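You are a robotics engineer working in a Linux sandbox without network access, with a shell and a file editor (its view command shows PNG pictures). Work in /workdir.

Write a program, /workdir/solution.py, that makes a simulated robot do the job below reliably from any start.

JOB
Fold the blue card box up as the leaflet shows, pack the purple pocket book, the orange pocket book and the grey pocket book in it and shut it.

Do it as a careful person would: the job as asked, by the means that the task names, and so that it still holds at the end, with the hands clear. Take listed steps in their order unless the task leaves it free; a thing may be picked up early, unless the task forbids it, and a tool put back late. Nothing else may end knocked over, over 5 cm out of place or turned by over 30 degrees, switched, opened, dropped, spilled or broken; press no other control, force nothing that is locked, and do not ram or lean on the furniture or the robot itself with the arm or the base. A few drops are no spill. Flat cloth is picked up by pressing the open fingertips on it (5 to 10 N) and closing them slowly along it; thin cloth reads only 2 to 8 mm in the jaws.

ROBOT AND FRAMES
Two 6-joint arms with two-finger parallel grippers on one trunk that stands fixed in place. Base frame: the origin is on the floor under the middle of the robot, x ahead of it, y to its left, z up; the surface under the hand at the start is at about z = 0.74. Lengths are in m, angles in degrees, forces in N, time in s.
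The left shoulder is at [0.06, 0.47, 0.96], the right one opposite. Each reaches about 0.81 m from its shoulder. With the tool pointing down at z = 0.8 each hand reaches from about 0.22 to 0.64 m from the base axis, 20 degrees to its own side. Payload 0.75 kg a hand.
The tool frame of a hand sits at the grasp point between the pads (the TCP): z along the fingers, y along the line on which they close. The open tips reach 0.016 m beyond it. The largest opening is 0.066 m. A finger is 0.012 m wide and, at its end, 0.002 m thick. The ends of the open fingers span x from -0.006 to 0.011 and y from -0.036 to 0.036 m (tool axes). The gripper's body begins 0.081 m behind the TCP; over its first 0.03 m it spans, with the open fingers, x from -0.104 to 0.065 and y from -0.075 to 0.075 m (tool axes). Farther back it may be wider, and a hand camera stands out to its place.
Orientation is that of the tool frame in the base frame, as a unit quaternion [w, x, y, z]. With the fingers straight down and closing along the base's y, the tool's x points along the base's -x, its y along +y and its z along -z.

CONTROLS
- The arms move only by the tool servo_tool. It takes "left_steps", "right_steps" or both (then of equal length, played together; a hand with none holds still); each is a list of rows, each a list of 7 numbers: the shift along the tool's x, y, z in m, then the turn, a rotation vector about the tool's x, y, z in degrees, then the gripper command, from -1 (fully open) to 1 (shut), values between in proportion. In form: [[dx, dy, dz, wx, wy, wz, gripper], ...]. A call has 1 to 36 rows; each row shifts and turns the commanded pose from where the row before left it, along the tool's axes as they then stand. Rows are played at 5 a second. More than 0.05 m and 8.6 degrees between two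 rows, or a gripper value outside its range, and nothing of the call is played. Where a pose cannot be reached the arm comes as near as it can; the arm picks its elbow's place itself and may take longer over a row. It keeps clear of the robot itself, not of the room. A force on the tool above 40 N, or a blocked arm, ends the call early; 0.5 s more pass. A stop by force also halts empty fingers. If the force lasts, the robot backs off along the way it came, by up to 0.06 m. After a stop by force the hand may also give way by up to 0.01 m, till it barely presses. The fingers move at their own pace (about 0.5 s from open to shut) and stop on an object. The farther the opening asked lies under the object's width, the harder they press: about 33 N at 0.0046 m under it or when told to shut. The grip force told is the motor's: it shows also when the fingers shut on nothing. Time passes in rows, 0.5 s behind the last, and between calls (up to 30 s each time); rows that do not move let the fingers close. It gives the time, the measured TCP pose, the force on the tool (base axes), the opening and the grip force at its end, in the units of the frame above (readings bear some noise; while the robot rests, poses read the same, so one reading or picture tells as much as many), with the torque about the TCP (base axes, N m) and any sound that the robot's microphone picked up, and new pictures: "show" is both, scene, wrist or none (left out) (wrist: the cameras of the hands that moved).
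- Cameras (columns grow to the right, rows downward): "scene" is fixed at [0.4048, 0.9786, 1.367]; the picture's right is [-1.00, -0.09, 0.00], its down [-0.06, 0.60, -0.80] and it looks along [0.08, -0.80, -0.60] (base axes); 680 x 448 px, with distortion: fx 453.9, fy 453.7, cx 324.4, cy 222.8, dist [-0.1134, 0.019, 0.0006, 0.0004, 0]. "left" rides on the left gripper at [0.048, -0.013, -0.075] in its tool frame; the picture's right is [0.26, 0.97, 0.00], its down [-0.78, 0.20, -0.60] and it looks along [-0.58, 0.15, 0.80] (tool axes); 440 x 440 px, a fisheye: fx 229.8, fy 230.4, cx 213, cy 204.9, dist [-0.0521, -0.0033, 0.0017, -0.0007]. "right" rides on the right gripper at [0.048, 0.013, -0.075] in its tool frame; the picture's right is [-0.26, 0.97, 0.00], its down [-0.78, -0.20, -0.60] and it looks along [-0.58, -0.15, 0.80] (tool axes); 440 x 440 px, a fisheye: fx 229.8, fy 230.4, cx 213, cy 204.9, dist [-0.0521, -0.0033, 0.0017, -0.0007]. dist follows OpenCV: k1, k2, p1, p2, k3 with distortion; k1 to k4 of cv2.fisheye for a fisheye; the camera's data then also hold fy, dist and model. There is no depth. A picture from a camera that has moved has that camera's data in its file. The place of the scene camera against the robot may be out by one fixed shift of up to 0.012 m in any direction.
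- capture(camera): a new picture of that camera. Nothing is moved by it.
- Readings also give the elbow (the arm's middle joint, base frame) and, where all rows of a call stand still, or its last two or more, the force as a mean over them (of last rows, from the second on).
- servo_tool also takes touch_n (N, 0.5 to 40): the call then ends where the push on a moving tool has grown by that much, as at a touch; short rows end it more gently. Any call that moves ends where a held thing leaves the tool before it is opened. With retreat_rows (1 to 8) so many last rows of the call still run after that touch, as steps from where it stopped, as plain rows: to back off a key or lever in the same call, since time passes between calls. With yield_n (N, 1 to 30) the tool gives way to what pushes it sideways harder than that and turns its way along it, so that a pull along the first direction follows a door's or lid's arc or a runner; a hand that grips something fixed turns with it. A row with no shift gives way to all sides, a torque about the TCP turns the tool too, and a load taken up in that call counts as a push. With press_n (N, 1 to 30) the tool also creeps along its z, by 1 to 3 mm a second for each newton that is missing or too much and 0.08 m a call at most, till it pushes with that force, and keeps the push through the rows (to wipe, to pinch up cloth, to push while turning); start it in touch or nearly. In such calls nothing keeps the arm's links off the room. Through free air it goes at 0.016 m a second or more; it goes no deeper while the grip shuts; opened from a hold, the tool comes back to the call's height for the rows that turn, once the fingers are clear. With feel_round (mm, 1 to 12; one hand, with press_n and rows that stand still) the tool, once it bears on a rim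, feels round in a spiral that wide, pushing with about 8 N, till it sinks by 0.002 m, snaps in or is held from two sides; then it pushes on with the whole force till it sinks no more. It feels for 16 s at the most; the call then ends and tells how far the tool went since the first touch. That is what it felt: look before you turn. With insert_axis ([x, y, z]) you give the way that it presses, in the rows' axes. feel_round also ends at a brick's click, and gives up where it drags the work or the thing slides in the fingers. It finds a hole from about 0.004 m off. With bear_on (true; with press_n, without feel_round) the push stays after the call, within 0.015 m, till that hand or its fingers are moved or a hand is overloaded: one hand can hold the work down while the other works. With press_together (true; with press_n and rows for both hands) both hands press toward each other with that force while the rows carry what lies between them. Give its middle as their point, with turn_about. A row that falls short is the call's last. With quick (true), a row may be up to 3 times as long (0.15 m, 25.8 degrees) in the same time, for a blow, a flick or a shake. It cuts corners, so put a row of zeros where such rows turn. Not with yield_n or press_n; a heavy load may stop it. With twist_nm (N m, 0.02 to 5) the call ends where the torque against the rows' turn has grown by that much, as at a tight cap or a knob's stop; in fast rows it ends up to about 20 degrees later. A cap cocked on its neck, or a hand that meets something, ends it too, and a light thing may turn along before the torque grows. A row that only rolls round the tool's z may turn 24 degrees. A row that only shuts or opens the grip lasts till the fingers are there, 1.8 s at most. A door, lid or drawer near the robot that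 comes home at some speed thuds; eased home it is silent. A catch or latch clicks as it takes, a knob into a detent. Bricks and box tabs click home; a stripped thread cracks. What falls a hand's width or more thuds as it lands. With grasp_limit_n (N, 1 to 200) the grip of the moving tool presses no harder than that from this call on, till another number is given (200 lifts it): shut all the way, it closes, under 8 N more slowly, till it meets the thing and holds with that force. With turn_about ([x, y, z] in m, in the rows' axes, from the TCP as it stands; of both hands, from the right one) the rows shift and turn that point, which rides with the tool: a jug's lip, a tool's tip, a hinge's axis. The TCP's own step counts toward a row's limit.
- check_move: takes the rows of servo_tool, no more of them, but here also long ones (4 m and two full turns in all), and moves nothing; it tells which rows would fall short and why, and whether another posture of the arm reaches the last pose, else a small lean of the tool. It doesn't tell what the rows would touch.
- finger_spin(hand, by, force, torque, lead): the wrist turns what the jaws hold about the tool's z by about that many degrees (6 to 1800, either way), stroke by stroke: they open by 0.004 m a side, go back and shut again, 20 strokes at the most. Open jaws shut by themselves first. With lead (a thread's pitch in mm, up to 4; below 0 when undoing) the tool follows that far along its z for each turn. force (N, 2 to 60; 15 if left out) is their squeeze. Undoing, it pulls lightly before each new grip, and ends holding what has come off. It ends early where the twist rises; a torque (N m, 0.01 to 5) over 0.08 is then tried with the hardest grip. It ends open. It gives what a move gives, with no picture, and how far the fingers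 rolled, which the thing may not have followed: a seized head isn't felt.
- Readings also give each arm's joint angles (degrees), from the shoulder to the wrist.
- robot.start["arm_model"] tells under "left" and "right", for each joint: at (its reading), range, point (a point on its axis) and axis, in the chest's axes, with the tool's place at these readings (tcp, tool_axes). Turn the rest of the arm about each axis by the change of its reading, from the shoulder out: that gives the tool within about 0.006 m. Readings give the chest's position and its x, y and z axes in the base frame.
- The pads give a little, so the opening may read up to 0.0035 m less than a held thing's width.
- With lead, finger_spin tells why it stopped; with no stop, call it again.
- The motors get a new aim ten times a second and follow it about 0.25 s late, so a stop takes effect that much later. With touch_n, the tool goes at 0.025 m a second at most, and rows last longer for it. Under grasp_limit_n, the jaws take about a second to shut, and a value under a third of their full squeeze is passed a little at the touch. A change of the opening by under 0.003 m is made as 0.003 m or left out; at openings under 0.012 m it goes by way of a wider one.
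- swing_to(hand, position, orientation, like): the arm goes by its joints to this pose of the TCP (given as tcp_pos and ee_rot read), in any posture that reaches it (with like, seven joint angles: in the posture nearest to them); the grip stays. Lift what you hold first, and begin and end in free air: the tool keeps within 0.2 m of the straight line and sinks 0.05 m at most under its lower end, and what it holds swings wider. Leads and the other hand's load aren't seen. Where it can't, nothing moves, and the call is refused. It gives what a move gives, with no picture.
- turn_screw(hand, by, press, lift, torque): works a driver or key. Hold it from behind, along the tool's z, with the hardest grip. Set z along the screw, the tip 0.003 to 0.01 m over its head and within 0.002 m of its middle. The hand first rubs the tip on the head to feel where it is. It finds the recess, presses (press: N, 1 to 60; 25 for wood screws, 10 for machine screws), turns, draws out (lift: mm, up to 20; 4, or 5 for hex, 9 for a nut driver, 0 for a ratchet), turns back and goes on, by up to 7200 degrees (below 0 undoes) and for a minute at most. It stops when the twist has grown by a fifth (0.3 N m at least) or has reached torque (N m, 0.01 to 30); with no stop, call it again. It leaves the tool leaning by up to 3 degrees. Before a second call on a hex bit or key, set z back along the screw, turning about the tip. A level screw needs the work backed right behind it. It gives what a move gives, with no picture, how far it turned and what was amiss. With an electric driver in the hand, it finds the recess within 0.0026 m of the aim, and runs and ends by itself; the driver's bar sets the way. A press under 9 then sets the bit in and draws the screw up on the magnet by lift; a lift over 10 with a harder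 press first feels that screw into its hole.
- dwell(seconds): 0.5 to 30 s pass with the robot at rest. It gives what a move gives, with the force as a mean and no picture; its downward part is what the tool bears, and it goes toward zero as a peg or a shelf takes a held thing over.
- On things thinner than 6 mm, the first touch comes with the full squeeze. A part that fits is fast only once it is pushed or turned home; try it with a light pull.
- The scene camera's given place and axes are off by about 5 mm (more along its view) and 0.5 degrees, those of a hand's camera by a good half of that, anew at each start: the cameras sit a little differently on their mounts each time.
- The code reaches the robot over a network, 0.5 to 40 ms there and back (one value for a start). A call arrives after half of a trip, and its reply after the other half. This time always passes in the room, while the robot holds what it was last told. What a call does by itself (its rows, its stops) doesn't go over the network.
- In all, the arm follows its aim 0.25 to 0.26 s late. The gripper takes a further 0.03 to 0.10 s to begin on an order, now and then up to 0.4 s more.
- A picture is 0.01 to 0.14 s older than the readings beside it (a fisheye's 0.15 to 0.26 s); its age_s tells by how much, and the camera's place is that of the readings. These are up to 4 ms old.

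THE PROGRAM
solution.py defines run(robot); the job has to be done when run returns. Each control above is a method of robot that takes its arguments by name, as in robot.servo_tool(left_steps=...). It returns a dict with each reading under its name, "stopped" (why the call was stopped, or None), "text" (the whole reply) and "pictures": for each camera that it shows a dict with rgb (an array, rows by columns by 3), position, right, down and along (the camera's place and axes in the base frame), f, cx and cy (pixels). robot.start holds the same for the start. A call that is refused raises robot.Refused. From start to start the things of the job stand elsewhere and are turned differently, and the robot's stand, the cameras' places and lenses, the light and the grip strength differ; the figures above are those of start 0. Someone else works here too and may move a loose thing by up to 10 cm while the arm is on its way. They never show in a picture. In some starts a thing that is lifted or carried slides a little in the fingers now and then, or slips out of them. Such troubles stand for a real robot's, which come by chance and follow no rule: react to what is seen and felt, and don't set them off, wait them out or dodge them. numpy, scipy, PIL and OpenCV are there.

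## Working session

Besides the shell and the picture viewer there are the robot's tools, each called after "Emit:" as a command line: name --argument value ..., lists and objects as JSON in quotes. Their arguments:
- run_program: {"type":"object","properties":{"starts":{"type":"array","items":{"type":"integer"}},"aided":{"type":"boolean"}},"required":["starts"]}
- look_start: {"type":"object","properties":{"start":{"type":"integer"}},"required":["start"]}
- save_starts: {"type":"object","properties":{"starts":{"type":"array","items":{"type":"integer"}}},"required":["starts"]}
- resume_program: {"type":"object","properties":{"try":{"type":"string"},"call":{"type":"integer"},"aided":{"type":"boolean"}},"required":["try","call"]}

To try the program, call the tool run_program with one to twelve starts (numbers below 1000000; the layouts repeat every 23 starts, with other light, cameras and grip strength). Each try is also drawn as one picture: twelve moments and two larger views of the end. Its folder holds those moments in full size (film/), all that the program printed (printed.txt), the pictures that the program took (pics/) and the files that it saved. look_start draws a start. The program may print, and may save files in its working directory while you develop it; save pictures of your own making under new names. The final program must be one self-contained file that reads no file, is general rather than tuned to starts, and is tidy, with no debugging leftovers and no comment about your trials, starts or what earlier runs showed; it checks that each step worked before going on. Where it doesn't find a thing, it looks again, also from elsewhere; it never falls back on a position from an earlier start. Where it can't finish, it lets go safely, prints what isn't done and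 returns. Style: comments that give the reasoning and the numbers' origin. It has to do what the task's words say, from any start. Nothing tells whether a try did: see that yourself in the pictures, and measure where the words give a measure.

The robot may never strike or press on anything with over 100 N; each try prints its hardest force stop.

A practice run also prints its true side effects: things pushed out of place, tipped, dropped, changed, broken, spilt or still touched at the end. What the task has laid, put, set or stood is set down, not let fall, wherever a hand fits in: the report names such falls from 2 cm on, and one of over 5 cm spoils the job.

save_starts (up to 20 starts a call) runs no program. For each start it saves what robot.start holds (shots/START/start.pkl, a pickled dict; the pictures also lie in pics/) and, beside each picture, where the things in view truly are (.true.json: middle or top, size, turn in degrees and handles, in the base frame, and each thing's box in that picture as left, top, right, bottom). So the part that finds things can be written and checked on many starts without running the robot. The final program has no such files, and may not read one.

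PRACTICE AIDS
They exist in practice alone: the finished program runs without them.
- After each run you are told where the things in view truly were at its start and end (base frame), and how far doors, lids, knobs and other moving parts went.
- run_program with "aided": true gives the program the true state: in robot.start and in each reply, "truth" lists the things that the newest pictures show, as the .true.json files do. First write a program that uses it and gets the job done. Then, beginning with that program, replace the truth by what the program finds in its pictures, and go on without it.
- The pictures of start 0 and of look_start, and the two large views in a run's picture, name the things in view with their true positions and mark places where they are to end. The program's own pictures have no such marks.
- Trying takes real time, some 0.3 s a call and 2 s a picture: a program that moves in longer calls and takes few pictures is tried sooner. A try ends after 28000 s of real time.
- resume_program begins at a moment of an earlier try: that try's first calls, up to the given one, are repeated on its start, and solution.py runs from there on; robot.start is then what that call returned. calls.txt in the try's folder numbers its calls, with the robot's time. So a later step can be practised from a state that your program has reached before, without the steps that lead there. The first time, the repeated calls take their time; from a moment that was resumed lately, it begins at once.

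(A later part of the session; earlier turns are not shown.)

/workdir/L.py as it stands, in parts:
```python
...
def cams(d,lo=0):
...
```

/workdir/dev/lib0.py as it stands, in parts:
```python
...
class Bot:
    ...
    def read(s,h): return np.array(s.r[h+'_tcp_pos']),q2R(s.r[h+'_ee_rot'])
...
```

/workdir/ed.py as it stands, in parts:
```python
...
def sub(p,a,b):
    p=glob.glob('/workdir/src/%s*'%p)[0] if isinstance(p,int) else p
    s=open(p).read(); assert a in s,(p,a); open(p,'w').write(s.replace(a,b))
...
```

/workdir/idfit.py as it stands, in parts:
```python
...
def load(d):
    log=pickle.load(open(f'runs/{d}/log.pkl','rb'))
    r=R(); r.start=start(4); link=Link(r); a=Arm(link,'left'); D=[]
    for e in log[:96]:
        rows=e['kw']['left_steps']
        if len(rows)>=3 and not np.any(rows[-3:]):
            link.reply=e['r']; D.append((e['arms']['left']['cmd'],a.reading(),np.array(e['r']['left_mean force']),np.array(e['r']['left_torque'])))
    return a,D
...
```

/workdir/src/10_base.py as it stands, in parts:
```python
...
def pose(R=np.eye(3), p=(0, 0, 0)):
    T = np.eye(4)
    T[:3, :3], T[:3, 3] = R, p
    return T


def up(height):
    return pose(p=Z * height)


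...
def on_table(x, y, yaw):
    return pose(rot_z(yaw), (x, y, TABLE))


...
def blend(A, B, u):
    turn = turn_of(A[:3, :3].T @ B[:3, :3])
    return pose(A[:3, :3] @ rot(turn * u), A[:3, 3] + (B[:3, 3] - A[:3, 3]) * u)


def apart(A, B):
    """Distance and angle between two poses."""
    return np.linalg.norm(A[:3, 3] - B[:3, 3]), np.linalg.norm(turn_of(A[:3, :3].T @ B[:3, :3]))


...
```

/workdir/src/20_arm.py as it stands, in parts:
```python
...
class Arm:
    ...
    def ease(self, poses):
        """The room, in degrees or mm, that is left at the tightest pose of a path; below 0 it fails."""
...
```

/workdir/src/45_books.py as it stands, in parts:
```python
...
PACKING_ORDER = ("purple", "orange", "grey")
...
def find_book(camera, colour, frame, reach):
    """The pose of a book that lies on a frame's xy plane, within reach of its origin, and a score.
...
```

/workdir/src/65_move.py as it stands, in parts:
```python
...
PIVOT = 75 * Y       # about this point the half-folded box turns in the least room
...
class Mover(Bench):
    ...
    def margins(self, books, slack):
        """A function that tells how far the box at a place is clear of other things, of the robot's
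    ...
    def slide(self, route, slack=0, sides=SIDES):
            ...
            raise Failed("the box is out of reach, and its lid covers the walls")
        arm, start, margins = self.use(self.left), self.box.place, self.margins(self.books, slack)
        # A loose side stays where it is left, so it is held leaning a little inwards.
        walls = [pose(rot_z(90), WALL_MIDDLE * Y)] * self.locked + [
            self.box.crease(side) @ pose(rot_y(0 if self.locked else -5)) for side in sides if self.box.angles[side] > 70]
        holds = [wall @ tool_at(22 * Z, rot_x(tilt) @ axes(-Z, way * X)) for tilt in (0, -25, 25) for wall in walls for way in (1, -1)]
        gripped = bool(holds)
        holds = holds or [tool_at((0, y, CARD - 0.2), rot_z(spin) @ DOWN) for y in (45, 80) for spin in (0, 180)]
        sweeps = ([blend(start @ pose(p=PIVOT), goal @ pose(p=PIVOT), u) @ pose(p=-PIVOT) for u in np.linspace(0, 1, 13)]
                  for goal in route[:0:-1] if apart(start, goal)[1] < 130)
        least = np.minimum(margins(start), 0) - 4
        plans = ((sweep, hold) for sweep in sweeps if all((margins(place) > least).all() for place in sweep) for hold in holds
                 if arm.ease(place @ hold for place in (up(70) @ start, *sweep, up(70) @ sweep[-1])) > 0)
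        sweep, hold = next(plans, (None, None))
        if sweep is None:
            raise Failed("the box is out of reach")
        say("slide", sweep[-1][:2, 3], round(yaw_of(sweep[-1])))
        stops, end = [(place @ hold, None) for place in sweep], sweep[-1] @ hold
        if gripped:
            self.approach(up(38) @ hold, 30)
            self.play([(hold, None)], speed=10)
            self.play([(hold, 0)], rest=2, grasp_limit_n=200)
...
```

```bash
cd /workdir && cat src/60_bench.py src/75_pack.py src/90_run.py
```

```text
# --------------------------------------------------------------------------------------- looking

class Bench:
    """Both arms and all that is known of the scene."""

    def __init__(self, robot):
        self.link = Link(robot)
        self.left, self.right = Arm(self.link, "left"), Arm(self.link, "right")
        self.box = self.table = None
        self.books = {}       # books on the table, in the base frame
        self.aboard = {}      # books on the box, in the box frame
        self.locked = False   # whether the front wall's tabs are home

    def use(self, arm):
        """Clear the other arm out of this one's way."""
        # Where both hands are at the box, the left one is on top and has to leave first.
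        if arm is self.right or apart(self.left.here(), self.right.here())[0] < 300:
            self.left.park()
        if arm is self.left:
            self.right.park()
        return arm

    def survey(self, arm, place):
        """Look at the flat blank from several postures, and calibrate the arm on its known outline."""
        middle = apply(place, (0, 25, 0))
        heading = rot_z(atan2(*(middle - arm.shoulder)[1::-1]))
        views, tips = [], []
        # The tool's lean sideways and towards the shoulder, its spin and its distance.
        for side, lean, spin, distance in ((0, 0, 0, 200), (0, -30, 0, 190), (35, 0, -60, 160), (0, 15, -85, 130),
                                           (-35, 0, 0, 160), (-20, -15, 85, 150), (0, 15, 60, 130), (0, 0, 0, 100)):
            # A blank that is out of reach is looked at from farther back and more aslant.
            for far in np.linspace(0, 1, 21):
                R = heading @ rot((side * (1 - 0.7 * far), lean - (55 + lean) * far, 0)) @ rot_z(spin) @ DOWN
                T = tool_at(middle, R, vec(-10 + 50 * far, 0, distance + 280 * far))
                if arm.ease([T]) > 4:
                    arm.travel(T, 50)
                    camera = arm.look()
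                    _, rough = match_blank(camera, place[:2, 3], vec(110, 110), yaw_of(place) + np.arange(-12, 13, 2))
                    seen, information, agreeing = fit_blank(camera, rough)
                    if agreeing > 120:
                        views.append((camera, seen, information))
                        tips += find_tips(camera, arm.mount)
                    break
        if len(views) < 4:
            return None, []
        place, misfit = calibrate(arm, views, tips, place)
        say(arm.name, len(views), len(tips), round(misfit, 1), arm.offsets, arm.mount[:3, 3])
        # Views that disagree mean that the blank was moved in between.
        return place if misfit < 4 else None, [camera for camera, _, _ in views]

    def find_blank(self):
        """Find the blank and calibrate both arms on it. Returns the pictures, or None if it moved meanwhile."""
        self.use(self.left).park()
        scene = Camera(self.link.call("capture", camera="scene")["pictures"]["scene"])
        _, place = match_blank(scene, vec(430, 50), vec(250, 550), np.arange(0, 360, 4))
        arms, places, cameras = (self.left, self.right), [], []
        for arm in arms:
            place, views = self.survey(self.use(arm), place)
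            if place is None:
                return None
            places.append(place)
            cameras += [(arm, camera) for camera in views]
        # No view shows how an arm is turned about its shoulder; but both arms have seen the same blank.
        levers = [np.radians(np.cross(Z, T[:3, 3] - arm.shoulder))[:2] for arm, T in zip(arms, places)]
        turns = np.linalg.solve(np.column_stack([levers[0], -levers[1]]), (places[1] - places[0])[:2, 3])
        say("turns", turns, yaw_of(places[0]) + turns[0] - yaw_of(places[1]) - turns[1])
        if np.abs(turns).max() > 3:
            return None
        for arm, turn in zip(arms, turns):
            arm.offsets[0] += arm.sign * turn
        self.box = Box(about(self.left.shoulder, rot_z(turns[0])) @ places[0])
        return [camera.placed(arm.forward(camera.joints + arm.offsets) @ arm.mount) for arm, camera in cameras]

    def find_things(self):
        """Find the blank and the books, and map the table."""
        cameras = self.find_blank() or self.find_blank() or self.find_blank()
        if not cameras:
            raise Failed("the flat blank is not to be seen")
        cameras += self.find_books(PACKING_ORDER)
        self.table = Table(cameras, self.box.place, self.books.values())

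    def scan(self, shift):
        """Pictures of all the table that is in reach, each with the place at which it was aimed."""
        views = []
        for x, y in np.array([(350, -130), (580, -130), (580, -380), (350, -380), (350, 20), (550, 100), (580, 370), (350, 300)]) + shift:
            arm = self.use(self.right if y < 0 else self.left)
            T = arm.view_pose(vec(x, y, TABLE), 300, Y)
            if T is not None:
                arm.go(T, max(200, self.headroom()), WIDE)
                views.append((arm.look(), on_table(x, y, 0)))
        return views

    def find_books(self, colours):
        """Scan the table, if need be anew from elsewhere, and look closely at the likeliest places of each book."""
        cameras, missing = [], list(colours)
        for shift in ((0, 0), (60, 90), (-60, -90)):
            views = self.scan(shift)
            cameras += [camera for camera, _ in views]
            for colour in missing[:]:
                guesses = sorted((find_book(camera, colour, place, (170, 280)) for camera, place in views), key=lambda guess: -guess[1])
                sightings = (self.inspect(self.right if book[1, 3] < 0 else self.left, colour, book) for book, _ in guesses[:4])
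                book = next((book for book in sightings if book is not None), None)
                if book is not None:
                    self.note(colour, book)
                    missing.remove(colour)
            if not missing:
                return cameras
        raise Failed("the %s book is nowhere to be seen" % missing[0])

    def inspect(self, arm, colour, book):
        """Look down on a place; the book's pose if it lies thereabouts.

        If it is not just there, a wider view proposes another place, which a close one has to confirm."""
        for close in (True, False, True):
            T = arm.view_pose(book[:3, 3], max(170 if close else 270, self.headroom() + 45), book[:3, 0])
            if T is not None:
                self.use(arm).go(T, self.headroom(), WIDE)
                arm.follow([(T, WIDE)])
                found, score = find_book(arm.look(), colour, book, 30 if close else 130)
                self.check_book(colour, found, score)
                if not close:
                    book = found
                elif score > 0.48:
                    return found
        return None

    def note(self, colour, book):
        """Remember where a book lies: on the table, or on the box and so moving with it."""
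        self.books.pop(colour, None)
        self.aboard.pop(colour, None)
        book = on_table(*book[:2, 3], yaw_of(book))
        local = inverse(self.box.place) @ book
        if abs(local[0, 3]) < 105 and -60 < local[1, 3] < 230:
            self.aboard[colour] = up(CARD) @ local
        else:
            self.books[colour] = book

    def whereabouts(self, colour):
        return self.box.place @ self.aboard[colour] if colour in self.aboard else self.books[colour]

    def headroom(self):
        """A height over the table at which the fingertips clear the box."""
        return max(100, np.vstack(self.box.corners())[:, 2].max() + 30)

    def see(self, loose=None, focus=(0, 30, 0)):
        """Look at the box and update its place, and the angles of the creases for which `loose` lists some to try."""
        arm, loose, guesses = self.use(self.left), loose or {}, [{}]
        if self.box.angles["back wall"] > 0:
            # Once raised, the lid may be shut, ajar or sprung open to any degree, and it keeps creeping.
            loose = {"back wall": np.arange(8, 91, 4), "lid": np.arange(0, 97, 4), "lid flap": np.arange(22, 100, 8)}
            guesses += [dict(zip(loose, state)) for state in ((88, 92, 86), (86, 78, 90), (50, 50, 45), (32, 40, 55), (30, 0, 55))]
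        for attempt in range(3):
            across = arm.here()[:3, 1] if attempt == 0 else self.box.place[:3, 2 - attempt]
            T = arm.view_pose(apply(self.box.place, focus), self.headroom() + 110 + 40 * attempt, across)
            if T is None:
                continue
            arm.go(T, self.headroom(), WIDE)
            arm.follow([(T, WIDE)])
            camera = arm.look()
            # The wider search is for a box that was pushed aside.
            for reach, turn in ((30, 4), (150, 90)):
                box, agreement = max((match_box(camera, self.box.folded(guess), loose, reach, turn) for guess in guesses),
                                     key=lambda match: match[1])
                if agreement <= 0.85:
                    self.check_box(box, agreement, 0)
                if agreement > 0.85:
                    box, agreeing = fit_box(camera, box, loose)
                    self.check_box(box, agreement, agreeing)
                    if agreeing > 50:
                        self.box = box
                        return camera
        raise Failed("the box does not look as it should")

    def approach(self, T, opening, arm=None):
        """Come down from above to a pose in the box frame."""
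        arm, T = arm or self.left, self.box.place @ T
        arm.go(T, self.headroom(), opening)
        arm.move(T, opening, speed=20, within=1.0)

    def play(self, stops, push=(0, 0, 0), arm=None, **options):
        """Arm.follow for poses and a push in the box frame."""
        place = self.box.place
        (arm or self.left).follow([(place @ T, opening) for T, opening in stops], push=place[:3, :3] @ push, **options)

    def fingertips(self, side=0):
        """Where the left hand's fingertips are in the box frame: their middle, or the one on a side."""
        return apply(inverse(self.box.place) @ self.left.pose(), TIP + Y * side * self.left.gap() / 2)

    def let_go(self, arm):
        """Open a little, so as not to spread the card round the fingers, draw them out and rise."""
        here = arm.here()
        if apply(here, TIP)[2] < TABLE + self.headroom() - 5:
            arm.follow([(here, np.clip(arm.gap() + 12, 20, WIDE) if arm.gap() > 0.8 else None)], rest=1)
            arm.follow([(arm.raised(here @ up(-40), 0), None)], speed=20)
            arm.rise(self.headroom())

    def put_down(self, arm):
        """If the jaws still hold a book, lower it until something bears it."""
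        if arm.holds_book():
            here = arm.here()
            with suppress(Stopped):
                arm.follow([(up(TABLE + 5 - apply(here, TIP)[2]) @ here, None)], speed=4, touch_n=12)

    def get_clear(self):
        """Let go of everything and lift both hands."""
        for arm in (self.left, self.right):
            self.put_down(arm)
            # A hand that is caught on the card may be stopped again on its way out.
            for _ in range(3):
                with suppress(Stopped):
                    self.let_go(arm)
            arm.learn_lag()

    def attempt(self, step, *arguments):
        """Do a step; if the robot cuts it short, get clear and return None."""
        try:
            return step(*arguments)
        except Stopped as stop:
            say(stop)
            self.get_clear()
            return None

    def wait(self, seconds):
        self.link.call("dwell", seconds=seconds)


# -------------------------------------------------------------------------- packing and shutting

SPRUNG = {"back wall": 50, "lid": 50}    # where the lid springs back to, if nothing holds it


class Packer(Folder):
    """Putting the books in and shutting the lid."""

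    @staticmethod
    def across(way, point, lean=0):
        """The pose with the fingertips at a point and the jaws across the box, leaning sideways."""
        return tool_at(point, rot_y(lean) @ axes(-Z, way * X))

    def spread(self):
        """Open the jaws between the two outer books, which slides them apart for the third."""
        self.use(self.left)
        way = self.reach(lambda w: [self.across(w, (0, 8, height)) for height in (80, 8)])
        self.approach(self.across(way, (0, 8, 26)), 26)
        self.play([(self.across(way, (0, 8, 9)), None)], speed=6)
        self.play([(self.across(way, (0, 8, 9)), opening) for opening in range(31, 60, 4)], rest=2)
        self.left.rise(self.headroom())

    def close_up(self, side):
        """Push an outer book back against the middle one, so that the lid's wing finds room beside it.

        The shut fingers are a wedge of 44 degrees; leaning by half of that, they slide down along the wall."""
        def path(way):
            return [self.across(way, (side * x, 8, z), -23 * side) for x, z in ((92, 62), (94, 30), (100, 26), (100, 13), (91, 13), (95, 30))]

        self.use(self.left)
        above, *down = path(self.reach(path))
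        self.approach(above, 0)
        self.play([(T, 0) for T in (*down, above)], speed=5)

    def pack(self):
        """Lay the books side by side. The fingers widen upwards, so 56 mm is as far out as they go."""
        self.reach(lambda w: [self.across(w, point + 45 * Z) for point in (*WAY_IN, 90 * X, -90 * X)], suits=self.leaves_room)
        for colour, x in zip(PACKING_ORDER, (-55, 55, 0)):
            if x == 0:
                self.attempt(self.spread)
            self.bring(colour, self.box.place @ pose(p=(x, 8, CARD)), True)
            self.see()
        for side in (1, -1):
            self.attempt(self.close_up, side)
        self.see()

    @staticmethod
    def at_lid(way, rear, lean, opening):
        """A stop of the left hand with its rear fingertip at `rear`, leaning forward by `lean`.

        It works close to the holding hand, or it would turn the box, and so it leans away from that hand."""
        return tool_at(rear + 68 * X, rot_x(lean) @ rot_y(-15) @ axes(-Z, way * Y), TIP + way * vec(5, opening / 2, 0)), opening

    def lifting(self, way, angle, back=0):
        """The pose that holds the flap by its faces while the back wall and lid stand at an angle."""
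        lean = np.interp(angle, (35, 70), (0, 20))
        box = self.box.folded({"back wall": angle, "lid": 0, "lid flap": 90 + lean - angle})
        return self.at_lid(way, apply(box.frame("lid flap"), (0, 249, 0)) + back * Y, lean, CARD)[0]

    def pushing(self, way, angle, back=0, opening=WIDE):
        """The stop at which the rear finger pushes the lid, 24 mm from its end, to an angle with the table."""
        wall = min(0.89 * angle, 88)
        end = self.box.folded({"back wall": wall, "lid": angle - wall}).edge("lid")
        steep = max(angle, 90)
        return self.at_lid(way, end + rot_x(steep) @ vec(0, -24, -CARD / 2) + back * Y, 0, opening)

    def tucking(self, way, wall, angle, flap, wider=0):
        """The stop at which the fingertips straddle the flap's crease.

        Towards the end the flap slides down along the front fingertip, which stays above the front wall."""
        box = self.box.folded({"back wall": wall, "lid": angle - wall, "lid flap": flap})
        down = np.interp(angle, (164, 170), (25, 14))
        rear = apply(box.frame("lid"), (0, 230 - np.sqrt(34.7 ** 2 - down ** 2), 0))
        front = apply(box.frame("lid flap"), (0, 230 + down, 0))
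        return self.at_lid(way, rear, atan2(*(rear - front)[:0:-1]), min(WIDE, np.linalg.norm(rear - front) + wider))

    def lift_lid(self, way):
        """Lift the lid by its flap, until the back wall stays up far enough for a finger to get behind."""
        self.approach(up(26) @ self.lifting(way, 0, 12), 50)
        self.play([(self.lifting(way, 0, 12), None)], speed=8)
        self.play([(self.lifting(way, 0, 12 * u), 14 + 36 * u) for u in np.linspace(1, 0, 8)])
        self.play([(self.lifting(way, 0), 0)], rest=3, grasp_limit_n=200)
        self.rep("grip")
        if not 1 < self.left.gap() < 4:
            raise Stopped("the jaws missed the flap")
        self.box.angles["back wall"] = 30
        self.play([(self.lifting(way, angle), None) for angle in np.linspace(0, 70, 15)], speed=7)
        self.rep("lift")
        self.wait(4)
        self.play([(self.lifting(way, angle), None) for angle in np.linspace(70, 32, 6)], speed=12)
        self.play([(self.lifting(way, 32), WIDE)], rest=2)
        self.play([self.pushing(way, 30, 14)], speed=15)
        self.rep("behind")

    def swing_lid(self, way, start, flap):
        """Push the lid up and over with one finger, and bend its flap square with the other."""
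        self.box.angles.update(SPRUNG)
        self.play([self.pushing(way, angle) for angle in np.linspace(start, 138, 24)], -2 * Y, speed=7, grasp_limit_n=200)
        self.rep("push")
        # The front finger has to get onto the flap's face; on its edge the lid would jam between the jaws.
        self.play([self.tucking(way, 88, 138, flap, 20)], -2 * Y, turn_speed=3)
        self.play([(T, opening + 3) for T, opening in (self.tucking(way, 88, 138, flap, wider) for wider in (12, 8, 4, 0))], -2 * Y)
        self.rep("over")
        # Pushed at its flap, the lid draws back until the wings catch on the back ears.
        for wall, angle, bend, force in ((88, 147, flap + 8, -1), (87, 149, 68, 2), (84, 151, 82, 5)):
            self.play([self.tucking(way, wall, angle, bend)], force * Y - Z, speed=4, turn_speed=3)
            self.rep("tuck %d" % angle)

    def lower_lid(self, way, stop, push):
        """Go to a stop with the rear fingertip on the lid, which must not be forced if something is in its way."""
        self.play([stop], push, speed=3, turn_speed=3)
        if self.fingertips(way)[2] > apply(stop[0], TIP + Y * way * stop[1] / 2)[2] + 8:
            raise Stopped("the lid is stuck")

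    def tuck(self, way, start):
        """Guide the flap down inside the front wall, from an angle of the lid on."""
        # Bent this far, the flap's edge passes 8 mm inside the wall, if the front finger's lag is made up.
        lag = 0
        for wall, angle, bend in ((84, 152, 96), (84, 154, 105), (84, 156, 105), (84.5, 160, 104), (85, 162, 103),
                                  (85, 164, 101), (85.5, 167, 98), (86, 170, 95)):
            if angle >= start:
                T, opening = self.tucking(way, wall, angle, bend)
                self.lower_lid(way, (pose(p=lag * Y) @ T, opening), 6 * Y - 2 * Z)
                lag = np.clip(lag + 0.7 * (apply(T, TIP - Y * way * opening / 2) - self.fingertips(-way))[1], -3, 7)
                self.rep("tuck %d %.1f" % (angle, lag))
        self.lower_lid(way, self.pushing(way, 170, 3, 48), -4 * Z)

    def close_lid(self):
        """Bring the lid down from wherever it stands. Returns whether it went all the way."""
        angle, flap = self.box.lid_angle(), min(self.box.angles["lid flap"] - 13, 45)
        start = min(range(30, 121, 2), key=lambda a: abs(64 + 166 * cos(a) - self.box.edge("lid")[1]))
        flat, ajar = angle < 15, angle > 150

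        def first(way):
            if ajar:
                return self.tucking(way, 86, min(angle, 164) - 2, 90, 20)
            return (self.lifting(way, 0, 12), 50) if flat else self.pushing(way, start, 25)

        def poses(way):
            return [up(60) @ first(way)[0], first(way)[0], self.lifting(way, 70), self.pushing(way, 90)[0],
                    self.tucking(way, 88, 138, flap)[0], self.tucking(way, 85, 164, 96)[0]]

        # Only on the front wall's end is the holding finger out of the way of both wing and flap.
        # It lies so flat that its tip stays off the wall's top, into which it would dig.
        way = self.hold(poses, leaning_in((106, -62, 50.5), 72, 17, (-15, 0, 15)))
        if flat:
            self.lift_lid(way)
        else:
            self.approach(*first(way))
        if not ajar:
            self.swing_lid(way, start, flap)
        self.tuck(way, min(angle, 164) - 4)
        here = self.right.here()
        self.right.follow([(up(3) @ here, None), (up(5) @ here @ up(-70), None)], speed=10)
        self.rep("free")
        for angle in (174, 177, 180.5):
            self.lower_lid(way, self.pushing(way, angle, 3, 48), -5 * Z)
        self.rep("home")
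        self.wait(5)
        home = self.fingertips()[2] < 57
        self.play([(up(10) @ self.pushing(way, 180, 3, 48)[0], None)], speed=3)
        self.left.rise(self.headroom())
        self.rep("up")
        return home

    def shut(self):
        """Close the lid until it stays down. It has no catch: the springy flap holds it against the front wall."""
        for _ in range(4):
            home = self.attempt(self.close_lid)
            # A lid that is ajar shows only from the side.
            self.see(focus=(-170, 0, 0))
            if home and self.box.lid_angle() > 172:
                return
        raise Failed("the lid does not stay shut")


# --------------------------------------------------------------------------------------- the job

STEPS = (("find the blank and the books", Packer.find_things),
         ("fold up the sides", Packer.fold_sides),
         ("turn in the ears", Packer.fold_ears),
         ("roll and lock the front wall", Packer.lock_front),
         ("pack the books", Packer.pack),
         ("fold the lid's wings and flap", Packer.fold_lid_edges),
         ("shut the lid", Packer.shut))


def run(robot):
    packer = Packer(robot)
    for n, (_, step) in enumerate(STEPS):
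        try:
            step(packer)
        except (Failed, robot.Refused) as reason:
            print("Gave up: %s. Not done: %s." % (reason, ", ".join(what for what, _ in STEPS[n:])))
            break
    for step in (packer.get_clear, packer.left.park, packer.right.park):
        with suppress(Failed, robot.Refused):
            step()
```

```bash
cd /workdir && cat ed.py mk.py mk_all.sh dev/f2.py; cat dev/harness.py | head -80
```

```text
import glob
def sub(p,a,b):
    p=glob.glob('/workdir/src/%s*'%p)[0] if isinstance(p,int) else p
    s=open(p).read(); assert a in s,(p,a); open(p,'w').write(s.replace(a,b))
def cut(p,a,b,new):
    p=glob.glob('/workdir/src/%s*'%p)[0] if isinstance(p,int) else p
    s=open(p).read(); i=s.index(a); j=s.index(b,i+1) if b else len(s); open(p,'w').write(s[:i]+new+s[j:])
import sys,glob,pickle,base64,zlib,os
# [UNTIL=x] mk.py experiment [run_dir checkpoint]
s=''.join(open(f).read() for f in sorted(glob.glob('src/*.py')))+open('dev/harness.py').read()+open('dev/hooks.py').read()
s+='UNTIL=%r\n'%os.environ.get('UNTIL')
if len(sys.argv)>2:
    d=glob.glob('runs/'+sys.argv[2]+'*')[0]
    if sys.argv[3].isdigit():
        e=[e for e in pickle.load(open(f'{d}/log.pkl','rb')) if e['n']==int(sys.argv[3])][0]
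        S=dict(n=e['n'],arms={k:v['all'] for k,v in e['arms'].items()},extra=dict(**e['bench'],table=pickle.load(open(f'{d}/table.pkl','rb')))); sys.argv[3]=sys.argv[4]
    else: S=pickle.load(open(f'{d}/states.pkl','rb'))[sys.argv[3]]
    s+='FROM=%r\nRESUME=%r\n'%(sys.argv[3],base64.b64encode(zlib.compress(pickle.dumps(S)))); print('resume',d,'call',S['n'])
else: s+='RESUME=FROM=None\n'
open('solution.py','w').write(s+open(sys.argv[1]).read())
(timeout 560 python3 mock.py dev/f2.py 0 1 2 3 4 5 6 7 8 9 10 11 > v/m1.txt 2>&1 & timeout 560 python3 mock.py dev/f2.py 12 13 14 15 16 17 18 19 20 21 22 > v/m2.txt 2>&1; wait); cat v/m1.txt v/m2.txt | sed -E 's/(lef|rig) //g' > v/mock.txt
def main(robot):
    J=revive(robot,Packer) if RESUME else Packer(robot); go=not RESUME; BENCH.append(J)
    for name,(_,f) in zip('found sides ears locked packed flap shut'.split(),STEPS):
        if go:
            f(J); J.mark(name)
            if name==UNTIL: return
        go=go or name=={'front':'ears','rolled':'ears','left side':'found','right side':'found'}.get(FROM,FROM)
    J.get_clear(); J.left.park(); J.right.park()
# ---- dev harness
import pickle, traceback, base64, zlib, time
np.set_printoptions(precision=2,suppress=True,linewidth=170)
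BENCH=[];LOG=[];OUT=[];STATES={}
def say(*a): OUT.append('#%d '%Link.n+' '.join(str(x) for x in a))
Link.n=0
_call=Link.call
def _logged(self,control,**kw):
    r=_call(self,control,**kw); Link.n+=1
    for l in r['text'].split('\n'):
        if re.search('sound|click|thud|heard|microph',l): say('SOUND',l[:120])
    LOG.append(dict(bench=BENCH[0].state() if BENCH else None,n=Link.n,control=control,kw=kw,r=r,arms={k:dict(off=a.offsets,mount=a.mount,cmd=a.command,all=pickle.loads(pickle.dumps({k:v for k,v in a.__dict__.items() if k!='link'}))) for k,a in getattr(self,'arms',{}).items()}))
    return r
Link.call=_logged
_ai=Arm.__init__
def _arm_init(self,link,name):
    _ai(self,link,name); link.__dict__.setdefault('arms',{})[name]=self
Arm.__init__=_arm_init
def tru(link):
    return {t['name'].replace('blue card box','').strip() or 'box':t for t in link.reply.get('truth',[])}
SHORT={'left side':'LS','right side':'RS','left front ear':'LFE','right front ear':'RFE','left back ear':'LBE','right back ear':'RBE','front wall':'FW','wall top':'WT','inner wall':'IW','back wall':'BW','lid':'LID','lid flap':'FL','left lid wing':'LW','right lid wing':'RW'}
def angles(link):
    T=tru(link); s=' '.join('%s=%g'%(v,T[k]['now']) for k,v in SHORT.items() if k in T and abs(T[k]['now'])>0.4)
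    b=T.get('box')
    return s+(' | box %s %g tilt %s'%(b['centre'],b['yaw'],b.get('tilt')) if b else ' | no box')
def checkpoint(name,link,**extra):
    STATES[name]=dict(n=Link.n,arms={k:{a:b for a,b in v.__dict__.items() if a!='link'} for k,v in link.arms.items()},extra=extra)
    STATES[name]=pickle.loads(pickle.dumps(STATES[name])); say('checkpoint',name)
def restore(robot):
    S=pickle.loads(zlib.decompress(base64.b64decode(RESUME))); link=Link(robot); Link.n=S['n']; link.arms={}
    for k,d in S['arms'].items():
        a=Arm.__new__(Arm); a.push=np.zeros(3); a.__dict__.update(d); a.link=link; link.arms[k]=a; a.__dict__.setdefault('sent',a.forward(a.command)); a.__dict__.setdefault('checks',20)
    return link,S['extra']
def run(robot):
    try: main(robot)
    except Exception: say(traceback.format_exc()); print('EXC')
    if BENCH and BENCH[0].table: pickle.dump(dict(BENCH[0].table.__dict__),open('table.pkl','wb'))
    pickle.dump(LOG,open('log.pkl','wb')); pickle.dump(STATES,open('states.pkl','wb')); open('out.txt','w').write('\n'.join(OUT)+'\n')
def rep(arm,box,tag,show='none'):
    g=float(np.clip(1-2*arm.opening/WIDE,-1,1))
    if show!='none': arm.link.call('servo_tool',show=show,**{arm.name+'_steps':[[0.]*6+[g]]})
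    r=arm.link.reply; T=inverse(box)@arm.pose(); o=r[arm.name+'_opening']*1000
    f=lambda v:np.round(v,1)
    say(tag,'tips',f(apply(T,TIP+(0,-o/2,0))),f(apply(T,TIP+(0,o/2,0))),'open %.1f'%o,r[arm.name+'_grasp_force'],'F',np.round(box[:3,:3].T@r.get(arm.name+'_mean force') if 'mean force' in r['text'] else box[:3,:3].T@r[arm.name+'_contact_force']),angles(arm.link))
def tbox(link,box,ref):
    t=tru(link)['box']; return on_table(*(box[:2,3]+np.array(t['centre'][:2])*1000-ref),yaw_of(box))

FLAT={}
def true_box(link,box):
    """dev: the box state from the truth"""
    T=tru(link); P=[];Q=[]
    for k in PANELS:
        if k in T: box.angles[k]=T[k]['now']
    box.place=np.eye(4)
    for k,t in T.items():
        if k in CENTRES: P.append(apply(box.frame(k if k!='box' else 'base'),CENTRES[k])[:2]); Q.append(np.array(t['centre'][:2])*1000)
    P=np.array(P);Q=np.array(Q);p=P-P.mean(0);q=Q-Q.mean(0)
    yaw=atan2((p[:,0]*q[:,1]-p[:,1]*q[:,0]).sum(),(p*q).sum())
    box.place=on_table(*(Q.mean(0)-rot_z(yaw)[:2,:2]@P.mean(0)),yaw)
    return box
CENTRES={'front wall': (0.3, -88.6, 1.5), 'wall top': (0.1, -115.8, 1.5), 'inner wall': (-0.2, -143.0, 1.5), 'back wall': (-0.0, 87.6, 1.5), 'lid': (0.1, 171.2, 1.5), 'lid flap': (-0.2, 249.3, 1.5), 'left side': (-130.4, -0.2, 1.5), 'left front ear': (-130.7, -90.1, 1.5), 'left back ear': (-130.4, 87.4, 1.5), 'left lid wing': (-119.7, 174.1, 1.5), 'box': (0.0, 0.0, 1.5)}
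for _k,_v in list(CENTRES.items()):
    if _k.startswith('left'): CENTRES['right'+_k[4:]]=(-_v[0],_v[1],_v[2])
def true_book(link,c):
    t=tru(link).get(c+' pocket book'); return None if t is None else pose(rot_z(t['yaw']),np.array(t['centre'])*1000-Z*8)
```

```bash
cd /workdir && cat mg.py rv.py; ls runs | tail -30; ls runs/092_start61; python3 - <<'E'
import pickle,glob
L=pickle.load(open(glob.glob('runs/*start61/log.pkl')[-1],'rb'))
names={}
for e in L:
    for t in e['r'].get('truth',[]):
        if 'box' not in t['name']: names.setdefault(t['name'],t)
for k,t in names.items(): print(t)
E
```

```text
exec(open('L.py').read()); exec(open('dev/hooks.py').read()); import sys
for d in sorted(sum([glob.glob('runs/'+a) for a in sys.argv[1:]],[])):
    LOG=pickle.load(open(d+'/log.pkl','rb')); J=Packer.__new__(Packer); J.table=Table.__new__(Table); J.table.__dict__.update(pickle.load(open(d+'/table.pkl','rb')))
    last=None; out=[]
    for e in LOG:
        b=e['bench']
        if not b or not b['box']: continue
        if last is not None and np.abs(last-b['box']['place']).max()<1e-6: continue
        last=b['box']['place']; J.box=Box(**b['box']); m=J.margins(b['d']['books'],12)(last)
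        if m[:2].min()<3: out.append('#%d:%d/%d'%(e['n'],m[0],min(m[1],99)))
    print(d[5:],len(out),*out[:14])
exec(open('L.py').read()); import sys
def bench(run,n=None):
    d=glob.glob('runs/'+run)[0]; LOG=pickle.load(open(d+'/log.pkl','rb')); link=R(); link.reply={}
    for e in LOG:
        link.reply={**link.reply,**e['r']}
        if e['n']==n: break
    J=Packer.__new__(Packer); J.__dict__.update(e['bench']['d']); J.link=link; J.box=Box(**e['bench']['box'])
    for k in ('left','right'):
        a=Arm.__new__(Arm); a.__dict__.update(e['arms'][k]['all']); a.link=link; setattr(J,k,a)
    J.table=Table.__new__(Table); J.table.__dict__.update(pickle.load(open(d+'/table.pkl','rb')))
    return J
P=lambda T:(*T[:2,3].astype(int).tolist(),int(yaw_of(T)))
086_start19
086_start21
086_start8
087_start21
088_start21
089_start21
090_start24
090_start27
090_start31
090_start33
090_start35
090_start45
091_start24
091_start27
091_start33
091_start51
091_start60
091_start64
092_start48
092_start49
092_start52
092_start53
092_start55
092_start57
092_start59
092_start61
092_start62
092_start63
092_start65
092_start66
calls.txt
film
film.png
log.pkl
out.txt
pics
printed.txt
solution.py
states.pkl
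table.pkl
{'name': 'purple pocket book', 'centre': [0.536, -0.058, 0.748], 'size': [0.054, 0.082, 0.017], 'yaw': -52.0, 'tilt': 0, 'foot_top_z': [0.74, 0.757]}
{'name': 'orange pocket book', 'centre': [0.344, -0.131, 0.748], 'size': [0.054, 0.082, 0.017], 'yaw': -32.0, 'tilt': 0, 'foot_top_z': [0.74, 0.757]}
{'name': 'grey pocket book', 'centre': [0.377, 0.072, 0.748], 'size': [0.054, 0.082, 0.017], 'yaw': -61.0, 'tilt': 0, 'foot_top_z': [0.74, 0.757]}
{'name': 'letter i block', 'centre': [0.295, -0.025, 0.752], 'size': [0.014, 0.038, 0.023], 'yaw': -81.0, 'tilt': 0, 'foot_top_z': [0.74, 0.763]}
{'name': 'letter r block', 'centre': [0.534, -0.177, 0.752], 'size': [0.029, 0.038, 0.023], 'yaw': -89.0, 'tilt': 0, 'foot_top_z': [0.74, 0.763]}
{'name': 'star block', 'centre': [0.604, -0.178, 0.752], 'size': [0.038, 0.038, 0.023], 'yaw': -88.0, 'tilt': 0, 'foot_top_z': [0.74, 0.763]}
{'name': 'letter x block', 'centre': [0.674, -0.109, 0.752], 'size': [0.031, 0.038, 0.023], 'yaw': -88.0, 'tilt': 0, 'foot_top_z': [0.74, 0.763]}
{'name': 'iron type frame', 'centre': [0.592, -0.328, 0.75], 'size': [0.164, 0.146, 0.02], 'yaw': -90.0, 'tilt': 0, 'foot_top_z': [0.74, 0.76]}
{'name': 'spacing bar', 'centre': [0.722, -0.329, 0.748], 'size': [0.13, 0.016, 0.016], 'yaw': -89.0, 'tilt': 0, 'foot_top_z': [0.74, 0.756]}
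```

```bash
cd /workdir && cat > sp.py <<'E'
import pickle,glob,numpy as np,cv2,sys
TR=[];FA=[]
for d in sorted(glob.glob('runs/09[012]*')):
    try: T=pickle.load(open(d+'/table.pkl','rb'))
    except Exception: continue
    L=pickle.load(open(d+'/log.pkl','rb')); names={}
    for e in L:
        for t in e['r'].get('truth',[]):
            if 'box' not in t['name'] and 'book' not in t['name']: names.setdefault(t['name'],t)
    n,lab,st,c=cv2.connectedComponentsWithStats((1-(T['free']|T['air'])).astype(np.uint8))
    P=np.array([t['centre'][:2] for t in names.values()])*1000; out=[]
    for i in range(1,n):
        p=c[i]*3+(100,-700); a=st[i,4]
        if a>600: continue
        k=np.argmin(np.linalg.norm(P-p,axis=1)); dd=np.linalg.norm(P[k]-p)
        if dd<30: TR.append(a)
        elif 200<p[0]<750 and -400<p[1]<700: FA.append(a); out.append('%d@%d,%d'%(a,*p))
    miss=[k for k,t in names.items() if T['free'][int((t['centre'][1]*1000+700)/3)-3:,int((t['centre'][0]*1000-100)/3)-3:][:7,:7].all() and 'frame' not in k]
    print(d[5:],*out,'MISS' if miss else '',miss or '')
print(sorted(int(a) for a in TR)); print(sorted(int(a) for a in FA))
E
python3 sp.py
```

```text
090_start24 112@693,-174 2@452,506  
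090_start27 MISS ['spacing bar']
090_start31 116@673,-376 49@425,279 14@606,311  
090_start33 119@685,-239  
090_start35 148@652,-385 57@617,-229 12@629,308 1@640,311  
090_start45 140@622,-396  
091_start24 113@694,-174 3@453,507  
091_start27  
091_start33 115@685,-238  
091_start51 122@696,-144 32@638,6 68@579,540  
091_start60 157@703,-226 35@602,467  
091_start64 90@644,-224  
092_start48 129@670,-241 82@626,-101 6@429,437  
092_start52 105@668,-152 36@611,11  
092_start53 133@643,-377 63@611,-247  
092_start55 209@696,-345  
092_start57 4@709,-178 106@641,-50 124@511,106 39@589,461 78@570,496  
092_start59 119@643,-238 58@442,515 22@494,520 74@475,608  
092_start61 112@679,-175 46@638,-26 1@673,371 27@623,509  
092_start62 103@656,-217  
092_start63 126@701,-189 48@642,-40 114@293,563 1@322,554  
092_start65 71@655,-228 4@230,689  
092_start66 128@732,-267  
[26, 45, 54, 76, 82, 83, 87, 87, 89, 89, 93, 95, 96, 98, 99, 101, 102, 104, 106, 107, 107, 107, 110, 112, 113, 117, 121, 124, 147, 156, 167, 167, 167, 168, 172, 173, 178, 178, 180, 180, 180, 180, 181, 181, 181, 182, 182, 182, 183, 183, 184, 185, 185, 186, 188, 189, 189, 189, 191, 192, 193, 193, 194, 198, 199, 200, 201, 202, 204, 204, 207, 208, 208, 210, 211, 212, 214, 215, 217, 217, 219, 225, 226, 229, 231, 245, 246, 249, 253, 270, 278, 284, 289, 416, 455, 540]
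[1, 1, 1, 2, 3, 4, 4, 6, 12, 14, 22, 27, 32, 35, 36, 39, 46, 48, 49, 57, 58, 63, 68, 71, 74, 78, 82, 90, 103, 105, 106, 112, 112, 113, 114, 115, 116, 119, 119, 122, 124, 126, 128, 129, 133, 140, 148, 157, 209]
```

```bash
cd /workdir && cat > e1.py <<'E'
from ed import *
sub(65,'''        sweeps = ([blend(start @ pose(p=PIVOT), goal @ pose(p=PIVOT), u) @ pose(p=-PIVOT) for u in np.linspace(0, 1, 13)]
                  for goal in route[:0:-1] if apart(start, goal)[1] < 130)
        least = np.minimum(margins(start), 0) - 4
        plans = ((sweep, hold) for sweep in sweeps if all((margins(place) > least).all() for place in sweep) for hold in holds
                 if arm.ease(place @ hold for place in (up(70) @ start, *sweep, up(70) @ sweep[-1])) > 0)
''','''        sweeps = [[blend(start @ pose(p=PIVOT), goal @ pose(p=PIVOT), u) @ pose(p=-PIVOT) for u in np.linspace(0, 1, 13)]
                  for goal in route[:0:-1] if apart(start, goal)[1] < 130]
        # A sweep over more than one step cuts the route's corners, so it is checked anew.
        least = np.minimum(margins(start), 0) - 4
        plans = ((sweep, hold) for sweep in sweeps if sweep is sweeps[-1] or all((margins(place) > least).all() for place in sweep)
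                 for hold in holds if arm.ease(place @ hold for place in (up(70) @ start, *sweep, up(70) @ sweep[-1])) > 0)
''')
E
PYTHONPATH=. python3 e1.py; cp v/mock.txt v/mock_old.txt; sh mk_all.sh; cut -c1-200 v/mock.txt | head -70
```

```text
0 1265s c12 ove ove ear ove ove cal cal >386,208,-99 loc >388,247,-107 cal cal cal cal pac >343,292,-107 ove ove >345,244,-69 ove fla shu 
1 1320s c9 ove ove >429,359,-121 >418,322,-92 ear >423,293,-69 ove ove cal >374,227,-99 loc >376,237,-107 cal cal car cal cal cal pac >301,237,-107 ove ove ove fla >363,188,-69 shu 
2 1258s c5 ove ove ear ove ove >397,199,-97 cal loc >402,248,-112 cal cal car cal cal pac >357,308,-112 ove ove >357,250,-67 ove fla >354,214,-74 shu 
3 1233s c5 ove cal ove ear ove ove >381,205,-97 cal loc >366,235,-97 cal cal car cal pac >336,280,-97 ove ove ove fla >338,206,-75 shu 
4 1285s c6 ove ove ear >395,131,-52 ove ove >379,161,-89 loc >394,207,-127 cal cal car cal car cal pac >349,282,-127 ove ove >408,313,-179 ove fla >337,202,-74 shu 
5 1278s c8 ove ove >377,385,-86 ear >404,348,-56 ove ove cal >378,225,-102 cal loc cal cal car cal pac >303,240,-102 ove ove ove fla >340,162,-64 shu 
6 1323s c12 ove ove >381,384,-58 >402,376,-50 ear ove ove cal cal >385,191,-96 loc >389,240,-110 cal cal cal cal pac >314,255,-110 ove ove >311,217,-81 ove fla >343,192,-73 shu 
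7 1271s c5 ove ove ear >389,131,-47 ove ove >369,145,-85 loc >380,207,-122 car cal car cal cal pac >320,252,-122 ove ove >311,196,-77 ove fla >341,211,-77 shu 
8 1432s c6 >470,107,66 ove ove >476,136,88 >476,181,88 >428,112,21 ear >380,141,-16 ove ove >332,86,-47 loc >332,176,-47 car cal car cal car cal pac >356,39,-24 ove >394,33,6 ove >394,18,6 ove fla >32
9 1243s c5 ove ove ear >425,228,-70 ove ove >392,207,-100 loc >398,240,-115 cal car cal car cal pac >352,300,-115 ove ove >350,243,-70 ove fla shu 
10 1323s c10 ove ove >534,334,96 >523,317,58 ear >486,347,20 ove ove cal >385,204,-100 loc >388,244,-107 cal car cal cal cal pac >328,274,-107 ove ove >326,235,-77 ove fla shu 
11 1317s c7 ove ove >366,339,-100 >369,301,-70 ear >385,276,-47 ove ove cal >365,170,-85 loc >350,230,-85 cal cal cal car cal pac ove >320,275,-85 ove ove fla >337,235,-77 shu 
12 1278s c5 ove ove ear >394,107,-52 ove ove >364,143,-82 loc >373,205,-120 car cal car cal car cal pac >313,250,-120 ove ove >304,203,-82 ove fla >336,193,-75 shu 
13 1287s c8 ove ove ear ove ove cal >373,214,-97 cal loc >375,239,-105 cal cal cal car cal pac >315,254,-105 ove ove ove fla >333,176,-68 shu 
14 1301s c6 ove ove >426,275,51 ear >418,257,28 ove ove >358,237,-69 >368,206,-92 cal loc >368,251,-92 cal car cal car cal pac >338,281,-92 ove ove ove fla >340,216,-77 shu 
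15 1272s c6 ove ove ear >411,308,-60 ove ove >372,236,-98 cal loc >372,251,-98 car cal cal cal cal pac >312,251,-98 ove ove ove fla >344,221,-76 shu 
16 1337s c9 ove ove >432,289,-63 ear ove ove cal car >380,217,-101 cal loc cal car cal car cal pac >320,262,-101 ove ove ove fla >338,193,-71 shu 
17 1326s c9 ove ove >423,416,-113 >417,377,-84 ear >437,358,-68 ove ove car >388,202,-99 loc >388,262,-99 car cal car cal cal pac >343,292,-99 ove ove >344,278,-76 ove fla >344,218,-76 shu 
18 1305s c6 ove ove >420,313,-130 >403,277,-100 ear >432,258,-85 ove ove >433,172,-100 cal loc >450,238,-130 cal cal cal cal cal pac >345,268,-130 ove ove >395,309,-175 ove fla >344,218,-78 shu 
19 1284s c5 ove >368,177,-86 ove ear >387,133,-48 ove ove >368,147,-86 loc >375,215,-116 car cal car cal car cal pac >345,290,-116 ove ove >342,233,-71 ove fla shu 
20 1206s c5 ove ove >418,252,-69 ear ove ove >368,221,-91 car cal pac >308,236,-91 ove ove ove fla >340,216,-76 shu 
21 1277s c10 ove ove >463,368,137 ear ove ove cal >384,225,-103 car cal pac >324,270,-103 ove ove ove fla >341,201,-73 shu 
22 1284s c5 ove ove >398,175,-78 ear >420,157,-64 ove ove >398,205,-101 loc >404,238,-116 car cal cal cal car cal pac >329,268,-116 ove ove >323,235,-79 ove fla shu 
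```

```bash
cd /workdir && cat L.py t3.py | head -60; cat src/30_cam.py
```

```text
import glob
exec(''.join(open(f).read() for f in sorted(glob.glob('/workdir/src/*.py')))+open('/workdir/dev/harness.py').read())
import json
def last(): return sorted(glob.glob('/workdir/runs/*'))[-1]
def truth0(i):
    T={}
    for c in ['scene','left','right']:
        for t in json.load(open(f'/workdir/shots/{i}/pics/000_{c}.true.json'))['things']: T[t['name'].replace('blue card box','').strip() or 'box']=t
    return T
def start(i): return pickle.load(open(f'/workdir/shots/{i}/start.pkl','rb'))
class R: pass
def cams(d,lo=0):
    "all hand pictures of a run, placed as the program had them"
    i=int(d.split('start')[-1]); LOG=pickle.load(open(d+'/log.pkl','rb')); out=[]
    link=R(); link.reply={}
    for e in LOG:
        link.reply={**link.reply,**e['r']}
        for name in ('left','right'):
            if name in e['r'].get('pictures',{}) and e['n']>lo and e['control']=='servo_tool':
                arm=Arm.__new__(Arm); arm.__dict__.update(e['arms'][name]['all']); arm.link=link
                link.call=lambda *a,**k:e['r']; c=arm.look(); c.n=e['n']; c.name=name; c.truth=tru(link); out.append(c)
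    return out
def sheet(ims,cols,f='v/a.png',scale=1):
    h=max(i.shape[0] for i in ims); w=max(i.shape[1] for i in ims); rows=(len(ims)+cols-1)//cols
    S=np.zeros((h*rows,w*cols,3),np.uint8)
    for n,i in enumerate(ims): S[n//cols*h:n//cols*h+i.shape[0],n%cols*w:n%cols*w+i.shape[1]]=np.clip(i,0,255)
    cv2.imwrite(f,cv2.resize(S[...,::-1],None,fx=scale,fy=scale,interpolation=cv2.INTER_AREA))
exec(open('L.py').read()); import sys
cv2.setNumThreads(1); colour=sys.argv[1]; P={170:[],270:[]}; N={170:[],270:[]}; E=[]
for run,cd,dist,p,B in pickle.load(open('v/bd.pkl','rb')):
    c=Camera.__new__(Camera); c.__dict__.update(cd); c.rgb=c.rgb.astype(np.float32); B=B[colour]
    k,reach=(170,30) if dist==170 else (270,130); far=np.inf if B is None else np.abs(B[:2,3]-p[:2]).max()
    if reach*0.8<far<reach+75 or (far>reach and c.n%2): continue
    F,s=find_book(c,colour,on_table(*p[:2],0),reach)
    if far<reach:
        e=np.linalg.norm((F-B)[:2,3]); a=abs((yaw_of(F)-yaw_of(B)+90)%180-90); P[k].append((round(float(s),2),run,c.n,round(e),round(a))); E.append((e,a,k))
    else: N[k].append((round(float(s),2),run,c.n))
for k in P: print(k,len(P[k]),'pos',*sorted(P[k])[:3],'med',np.median([x[0] for x in P[k]]),'\n   ',len(N[k]),'neg',*sorted(N[k])[::-1][:3])
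E=np.array(E); print(np.percentile(E[E[:,2]==170,:2],(50,90,100),axis=0).T)
# --------------------------------------------------------------------------------------- cameras

class Camera:
    """A picture together with the camera that took it."""

    def __init__(self, picture):
        self.rgb = self.raw = np.asarray(picture["rgb"], np.float32)
        u, _, v = np.linalg.svd(np.column_stack([picture[k] for k in ("right", "down", "along")]))
        self.pose = pose(u @ v, np.array(picture["position"]) * 1000)
        self.focal = vec(picture["f"], picture.get("fy", picture["f"]))
        self.centre = vec(picture["cx"], picture["cy"])
        self.dist = np.r_[picture.get("dist", []), np.zeros(5)]
        self.fisheye = picture.get("model") == "fisheye"
        wood = self.rgb[(blueness(self.rgb) < -0.18) & (self.rgb.sum(-1) > 200)]
        self.wood = np.median(wood, 0) if len(wood) > 200 else vec(220, 155, 80)

    def placed(self, T):
        other = copy.copy(self)
        other.pose = T
        return other

    def project(self, points, T=None):
        T = self.pose if T is None else T
        x, y, z = np.moveaxis((np.asarray(points, float) - T[:3, 3]) @ T[:3, :3], -1, 0)
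        k = self.dist
        if self.fisheye:
            r = np.hypot(x, y) + 1e-9
            t = np.minimum(np.arctan2(r, z), 1.5)
            t2 = t * t
            s = t * (1 + t2 * (k[0] + t2 * (k[1] + t2 * (k[2] + t2 * k[3])))) / r
            u, v = x * s, y * s
        else:
            x, y = x / np.maximum(z, 1.0), y / np.maximum(z, 1.0)
            r2 = np.minimum(x * x + y * y, 2.0)
            s = 1 + r2 * (k[0] + r2 * (k[1] + r2 * k[4]))
            u = x * s + 2 * k[2] * x * y + k[3] * (r2 + 2 * x * x)
            v = y * s + k[2] * (r2 + 2 * y * y) + 2 * k[3] * x * y
        return np.stack([u, v], -1) * self.focal + self.centre

    def sample(self, image, pixels):
        return map_coordinates(image, [pixels[..., 1], pixels[..., 0]], order=1)

    def tint(self, rgb):
        """Redness, blueness and brightness relative to the table's colour.

        Redness is the lack of green against any mix of wood and white, so glare leaves it alone."""
        r, g, b = np.moveaxis(rgb, -1, 0)
        total = r + g + b + 20
        redness = 8 * (b + (r - b) * (self.wood[1] - self.wood[2]) / (self.wood[0] - self.wood[2]) - g) / total
        return np.stack([redness, 2 * (blueness(rgb) - blueness(self.wood)), np.log(total / (self.wood.sum() + 20))], -1)

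    def plan_view(self, frame, low, high, step):
        """The picture laid on the xy plane of a frame; rows run along y, columns along x."""
        gx, gy = np.meshgrid(np.arange(low[0], high[0], step), np.arange(low[1], high[1], step))
        pixels = self.project(apply(frame, np.stack([gx, gy, 0 * gx], -1))).astype(np.float32)
        return cv2.remap(self.rgb, pixels[..., 0], pixels[..., 1], cv2.INTER_LINEAR)


def blueness(rgb):
    """About +0.3 on the card, -0.35 on the wood and 0 on grey and black, in any light."""
    return (rgb[..., 2] - rgb[..., 0]) / (rgb.sum(-1) + 20)
```

```bash
cd /workdir && cat > t4.py <<'E'
exec(open('L.py').read()); import sys,time
AIM=[(350,-130),(580,-130),(580,-380),(350,-380),(350,20),(550,100),(580,370),(350,300)]
for d in sorted(sum([glob.glob('runs/'+a) for a in sys.argv[1:]],[])):
    C=[c for c in cams(d) if c.n<130]; 
    tb={}
    for c in C:
        for k in PACKING_ORDER:
            if k+' pocket book' in c.truth: tb.setdefault(k,np.array(c.truth[k+' pocket book']['centre'][:2])*1000)
    V=[]
    for c in C[14:]:
        e,a=c.pose[:3,3],c.pose[:3,2]
        V.append(c)
    V=V[2:10]
    for k in PACKING_ORDER:
        t=time.time(); G=sorted((find_book(c,k,on_table(*p,0),(170,280)) for c,p in zip(V,AIM)),key=lambda g:-g[1])
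        print(d[5:],k,*['%.2f/%d'%(s,np.linalg.norm(T[:2,3]-tb[k])) for T,s in G[:6]],'%.1fs'%(time.time()-t))
E
python3 t4.py 092_start49 092_start57 092_start61 092_start48; python3 mk.py dev/f2.py
```

```text
092_start48 purple 0.96/3 0.91/7 0.36/6 0.19/158 0.19/161 0.12/398 2.1s
092_start48 orange 0.71/4 0.70/5 0.49/4 0.47/6 0.45/528 0.30/257 2.3s
092_start48 grey 0.97/2 0.96/5 0.30/316 0.30/9 0.21/34 0.19/608 2.1s
092_start49 purple 0.95/4 0.93/3 0.85/1 0.77/7 0.20/321 0.19/319 2.1s
092_start49 orange 0.58/657 0.44/4 0.43/369 0.32/7 0.27/73 0.15/210 2.3s
092_start49 grey 0.96/6 0.88/6 0.30/11 0.29/367 0.29/577 0.27/368 2.1s
092_start57 purple 0.97/2 0.95/3 0.29/8 0.15/23 0.13/411 0.11/398 2.1s
092_start57 orange 0.56/1 0.50/1 0.50/279 0.36/3 0.29/10 0.14/320 2.4s
092_start57 grey 0.93/1 0.93/0 0.81/2 0.45/1 0.23/380 0.21/550 2.3s
092_start61 purple 0.96/6 0.90/7 0.19/205 0.16/202 0.16/205 0.13/274 2.2s
092_start61 orange 0.71/6 0.66/8 0.65/4 0.56/270 0.48/335 0.24/270 2.4s
092_start61 grey 1.00/3 0.97/5 0.96/5 0.90/5 0.25/392 0.22/613 2.2s
```

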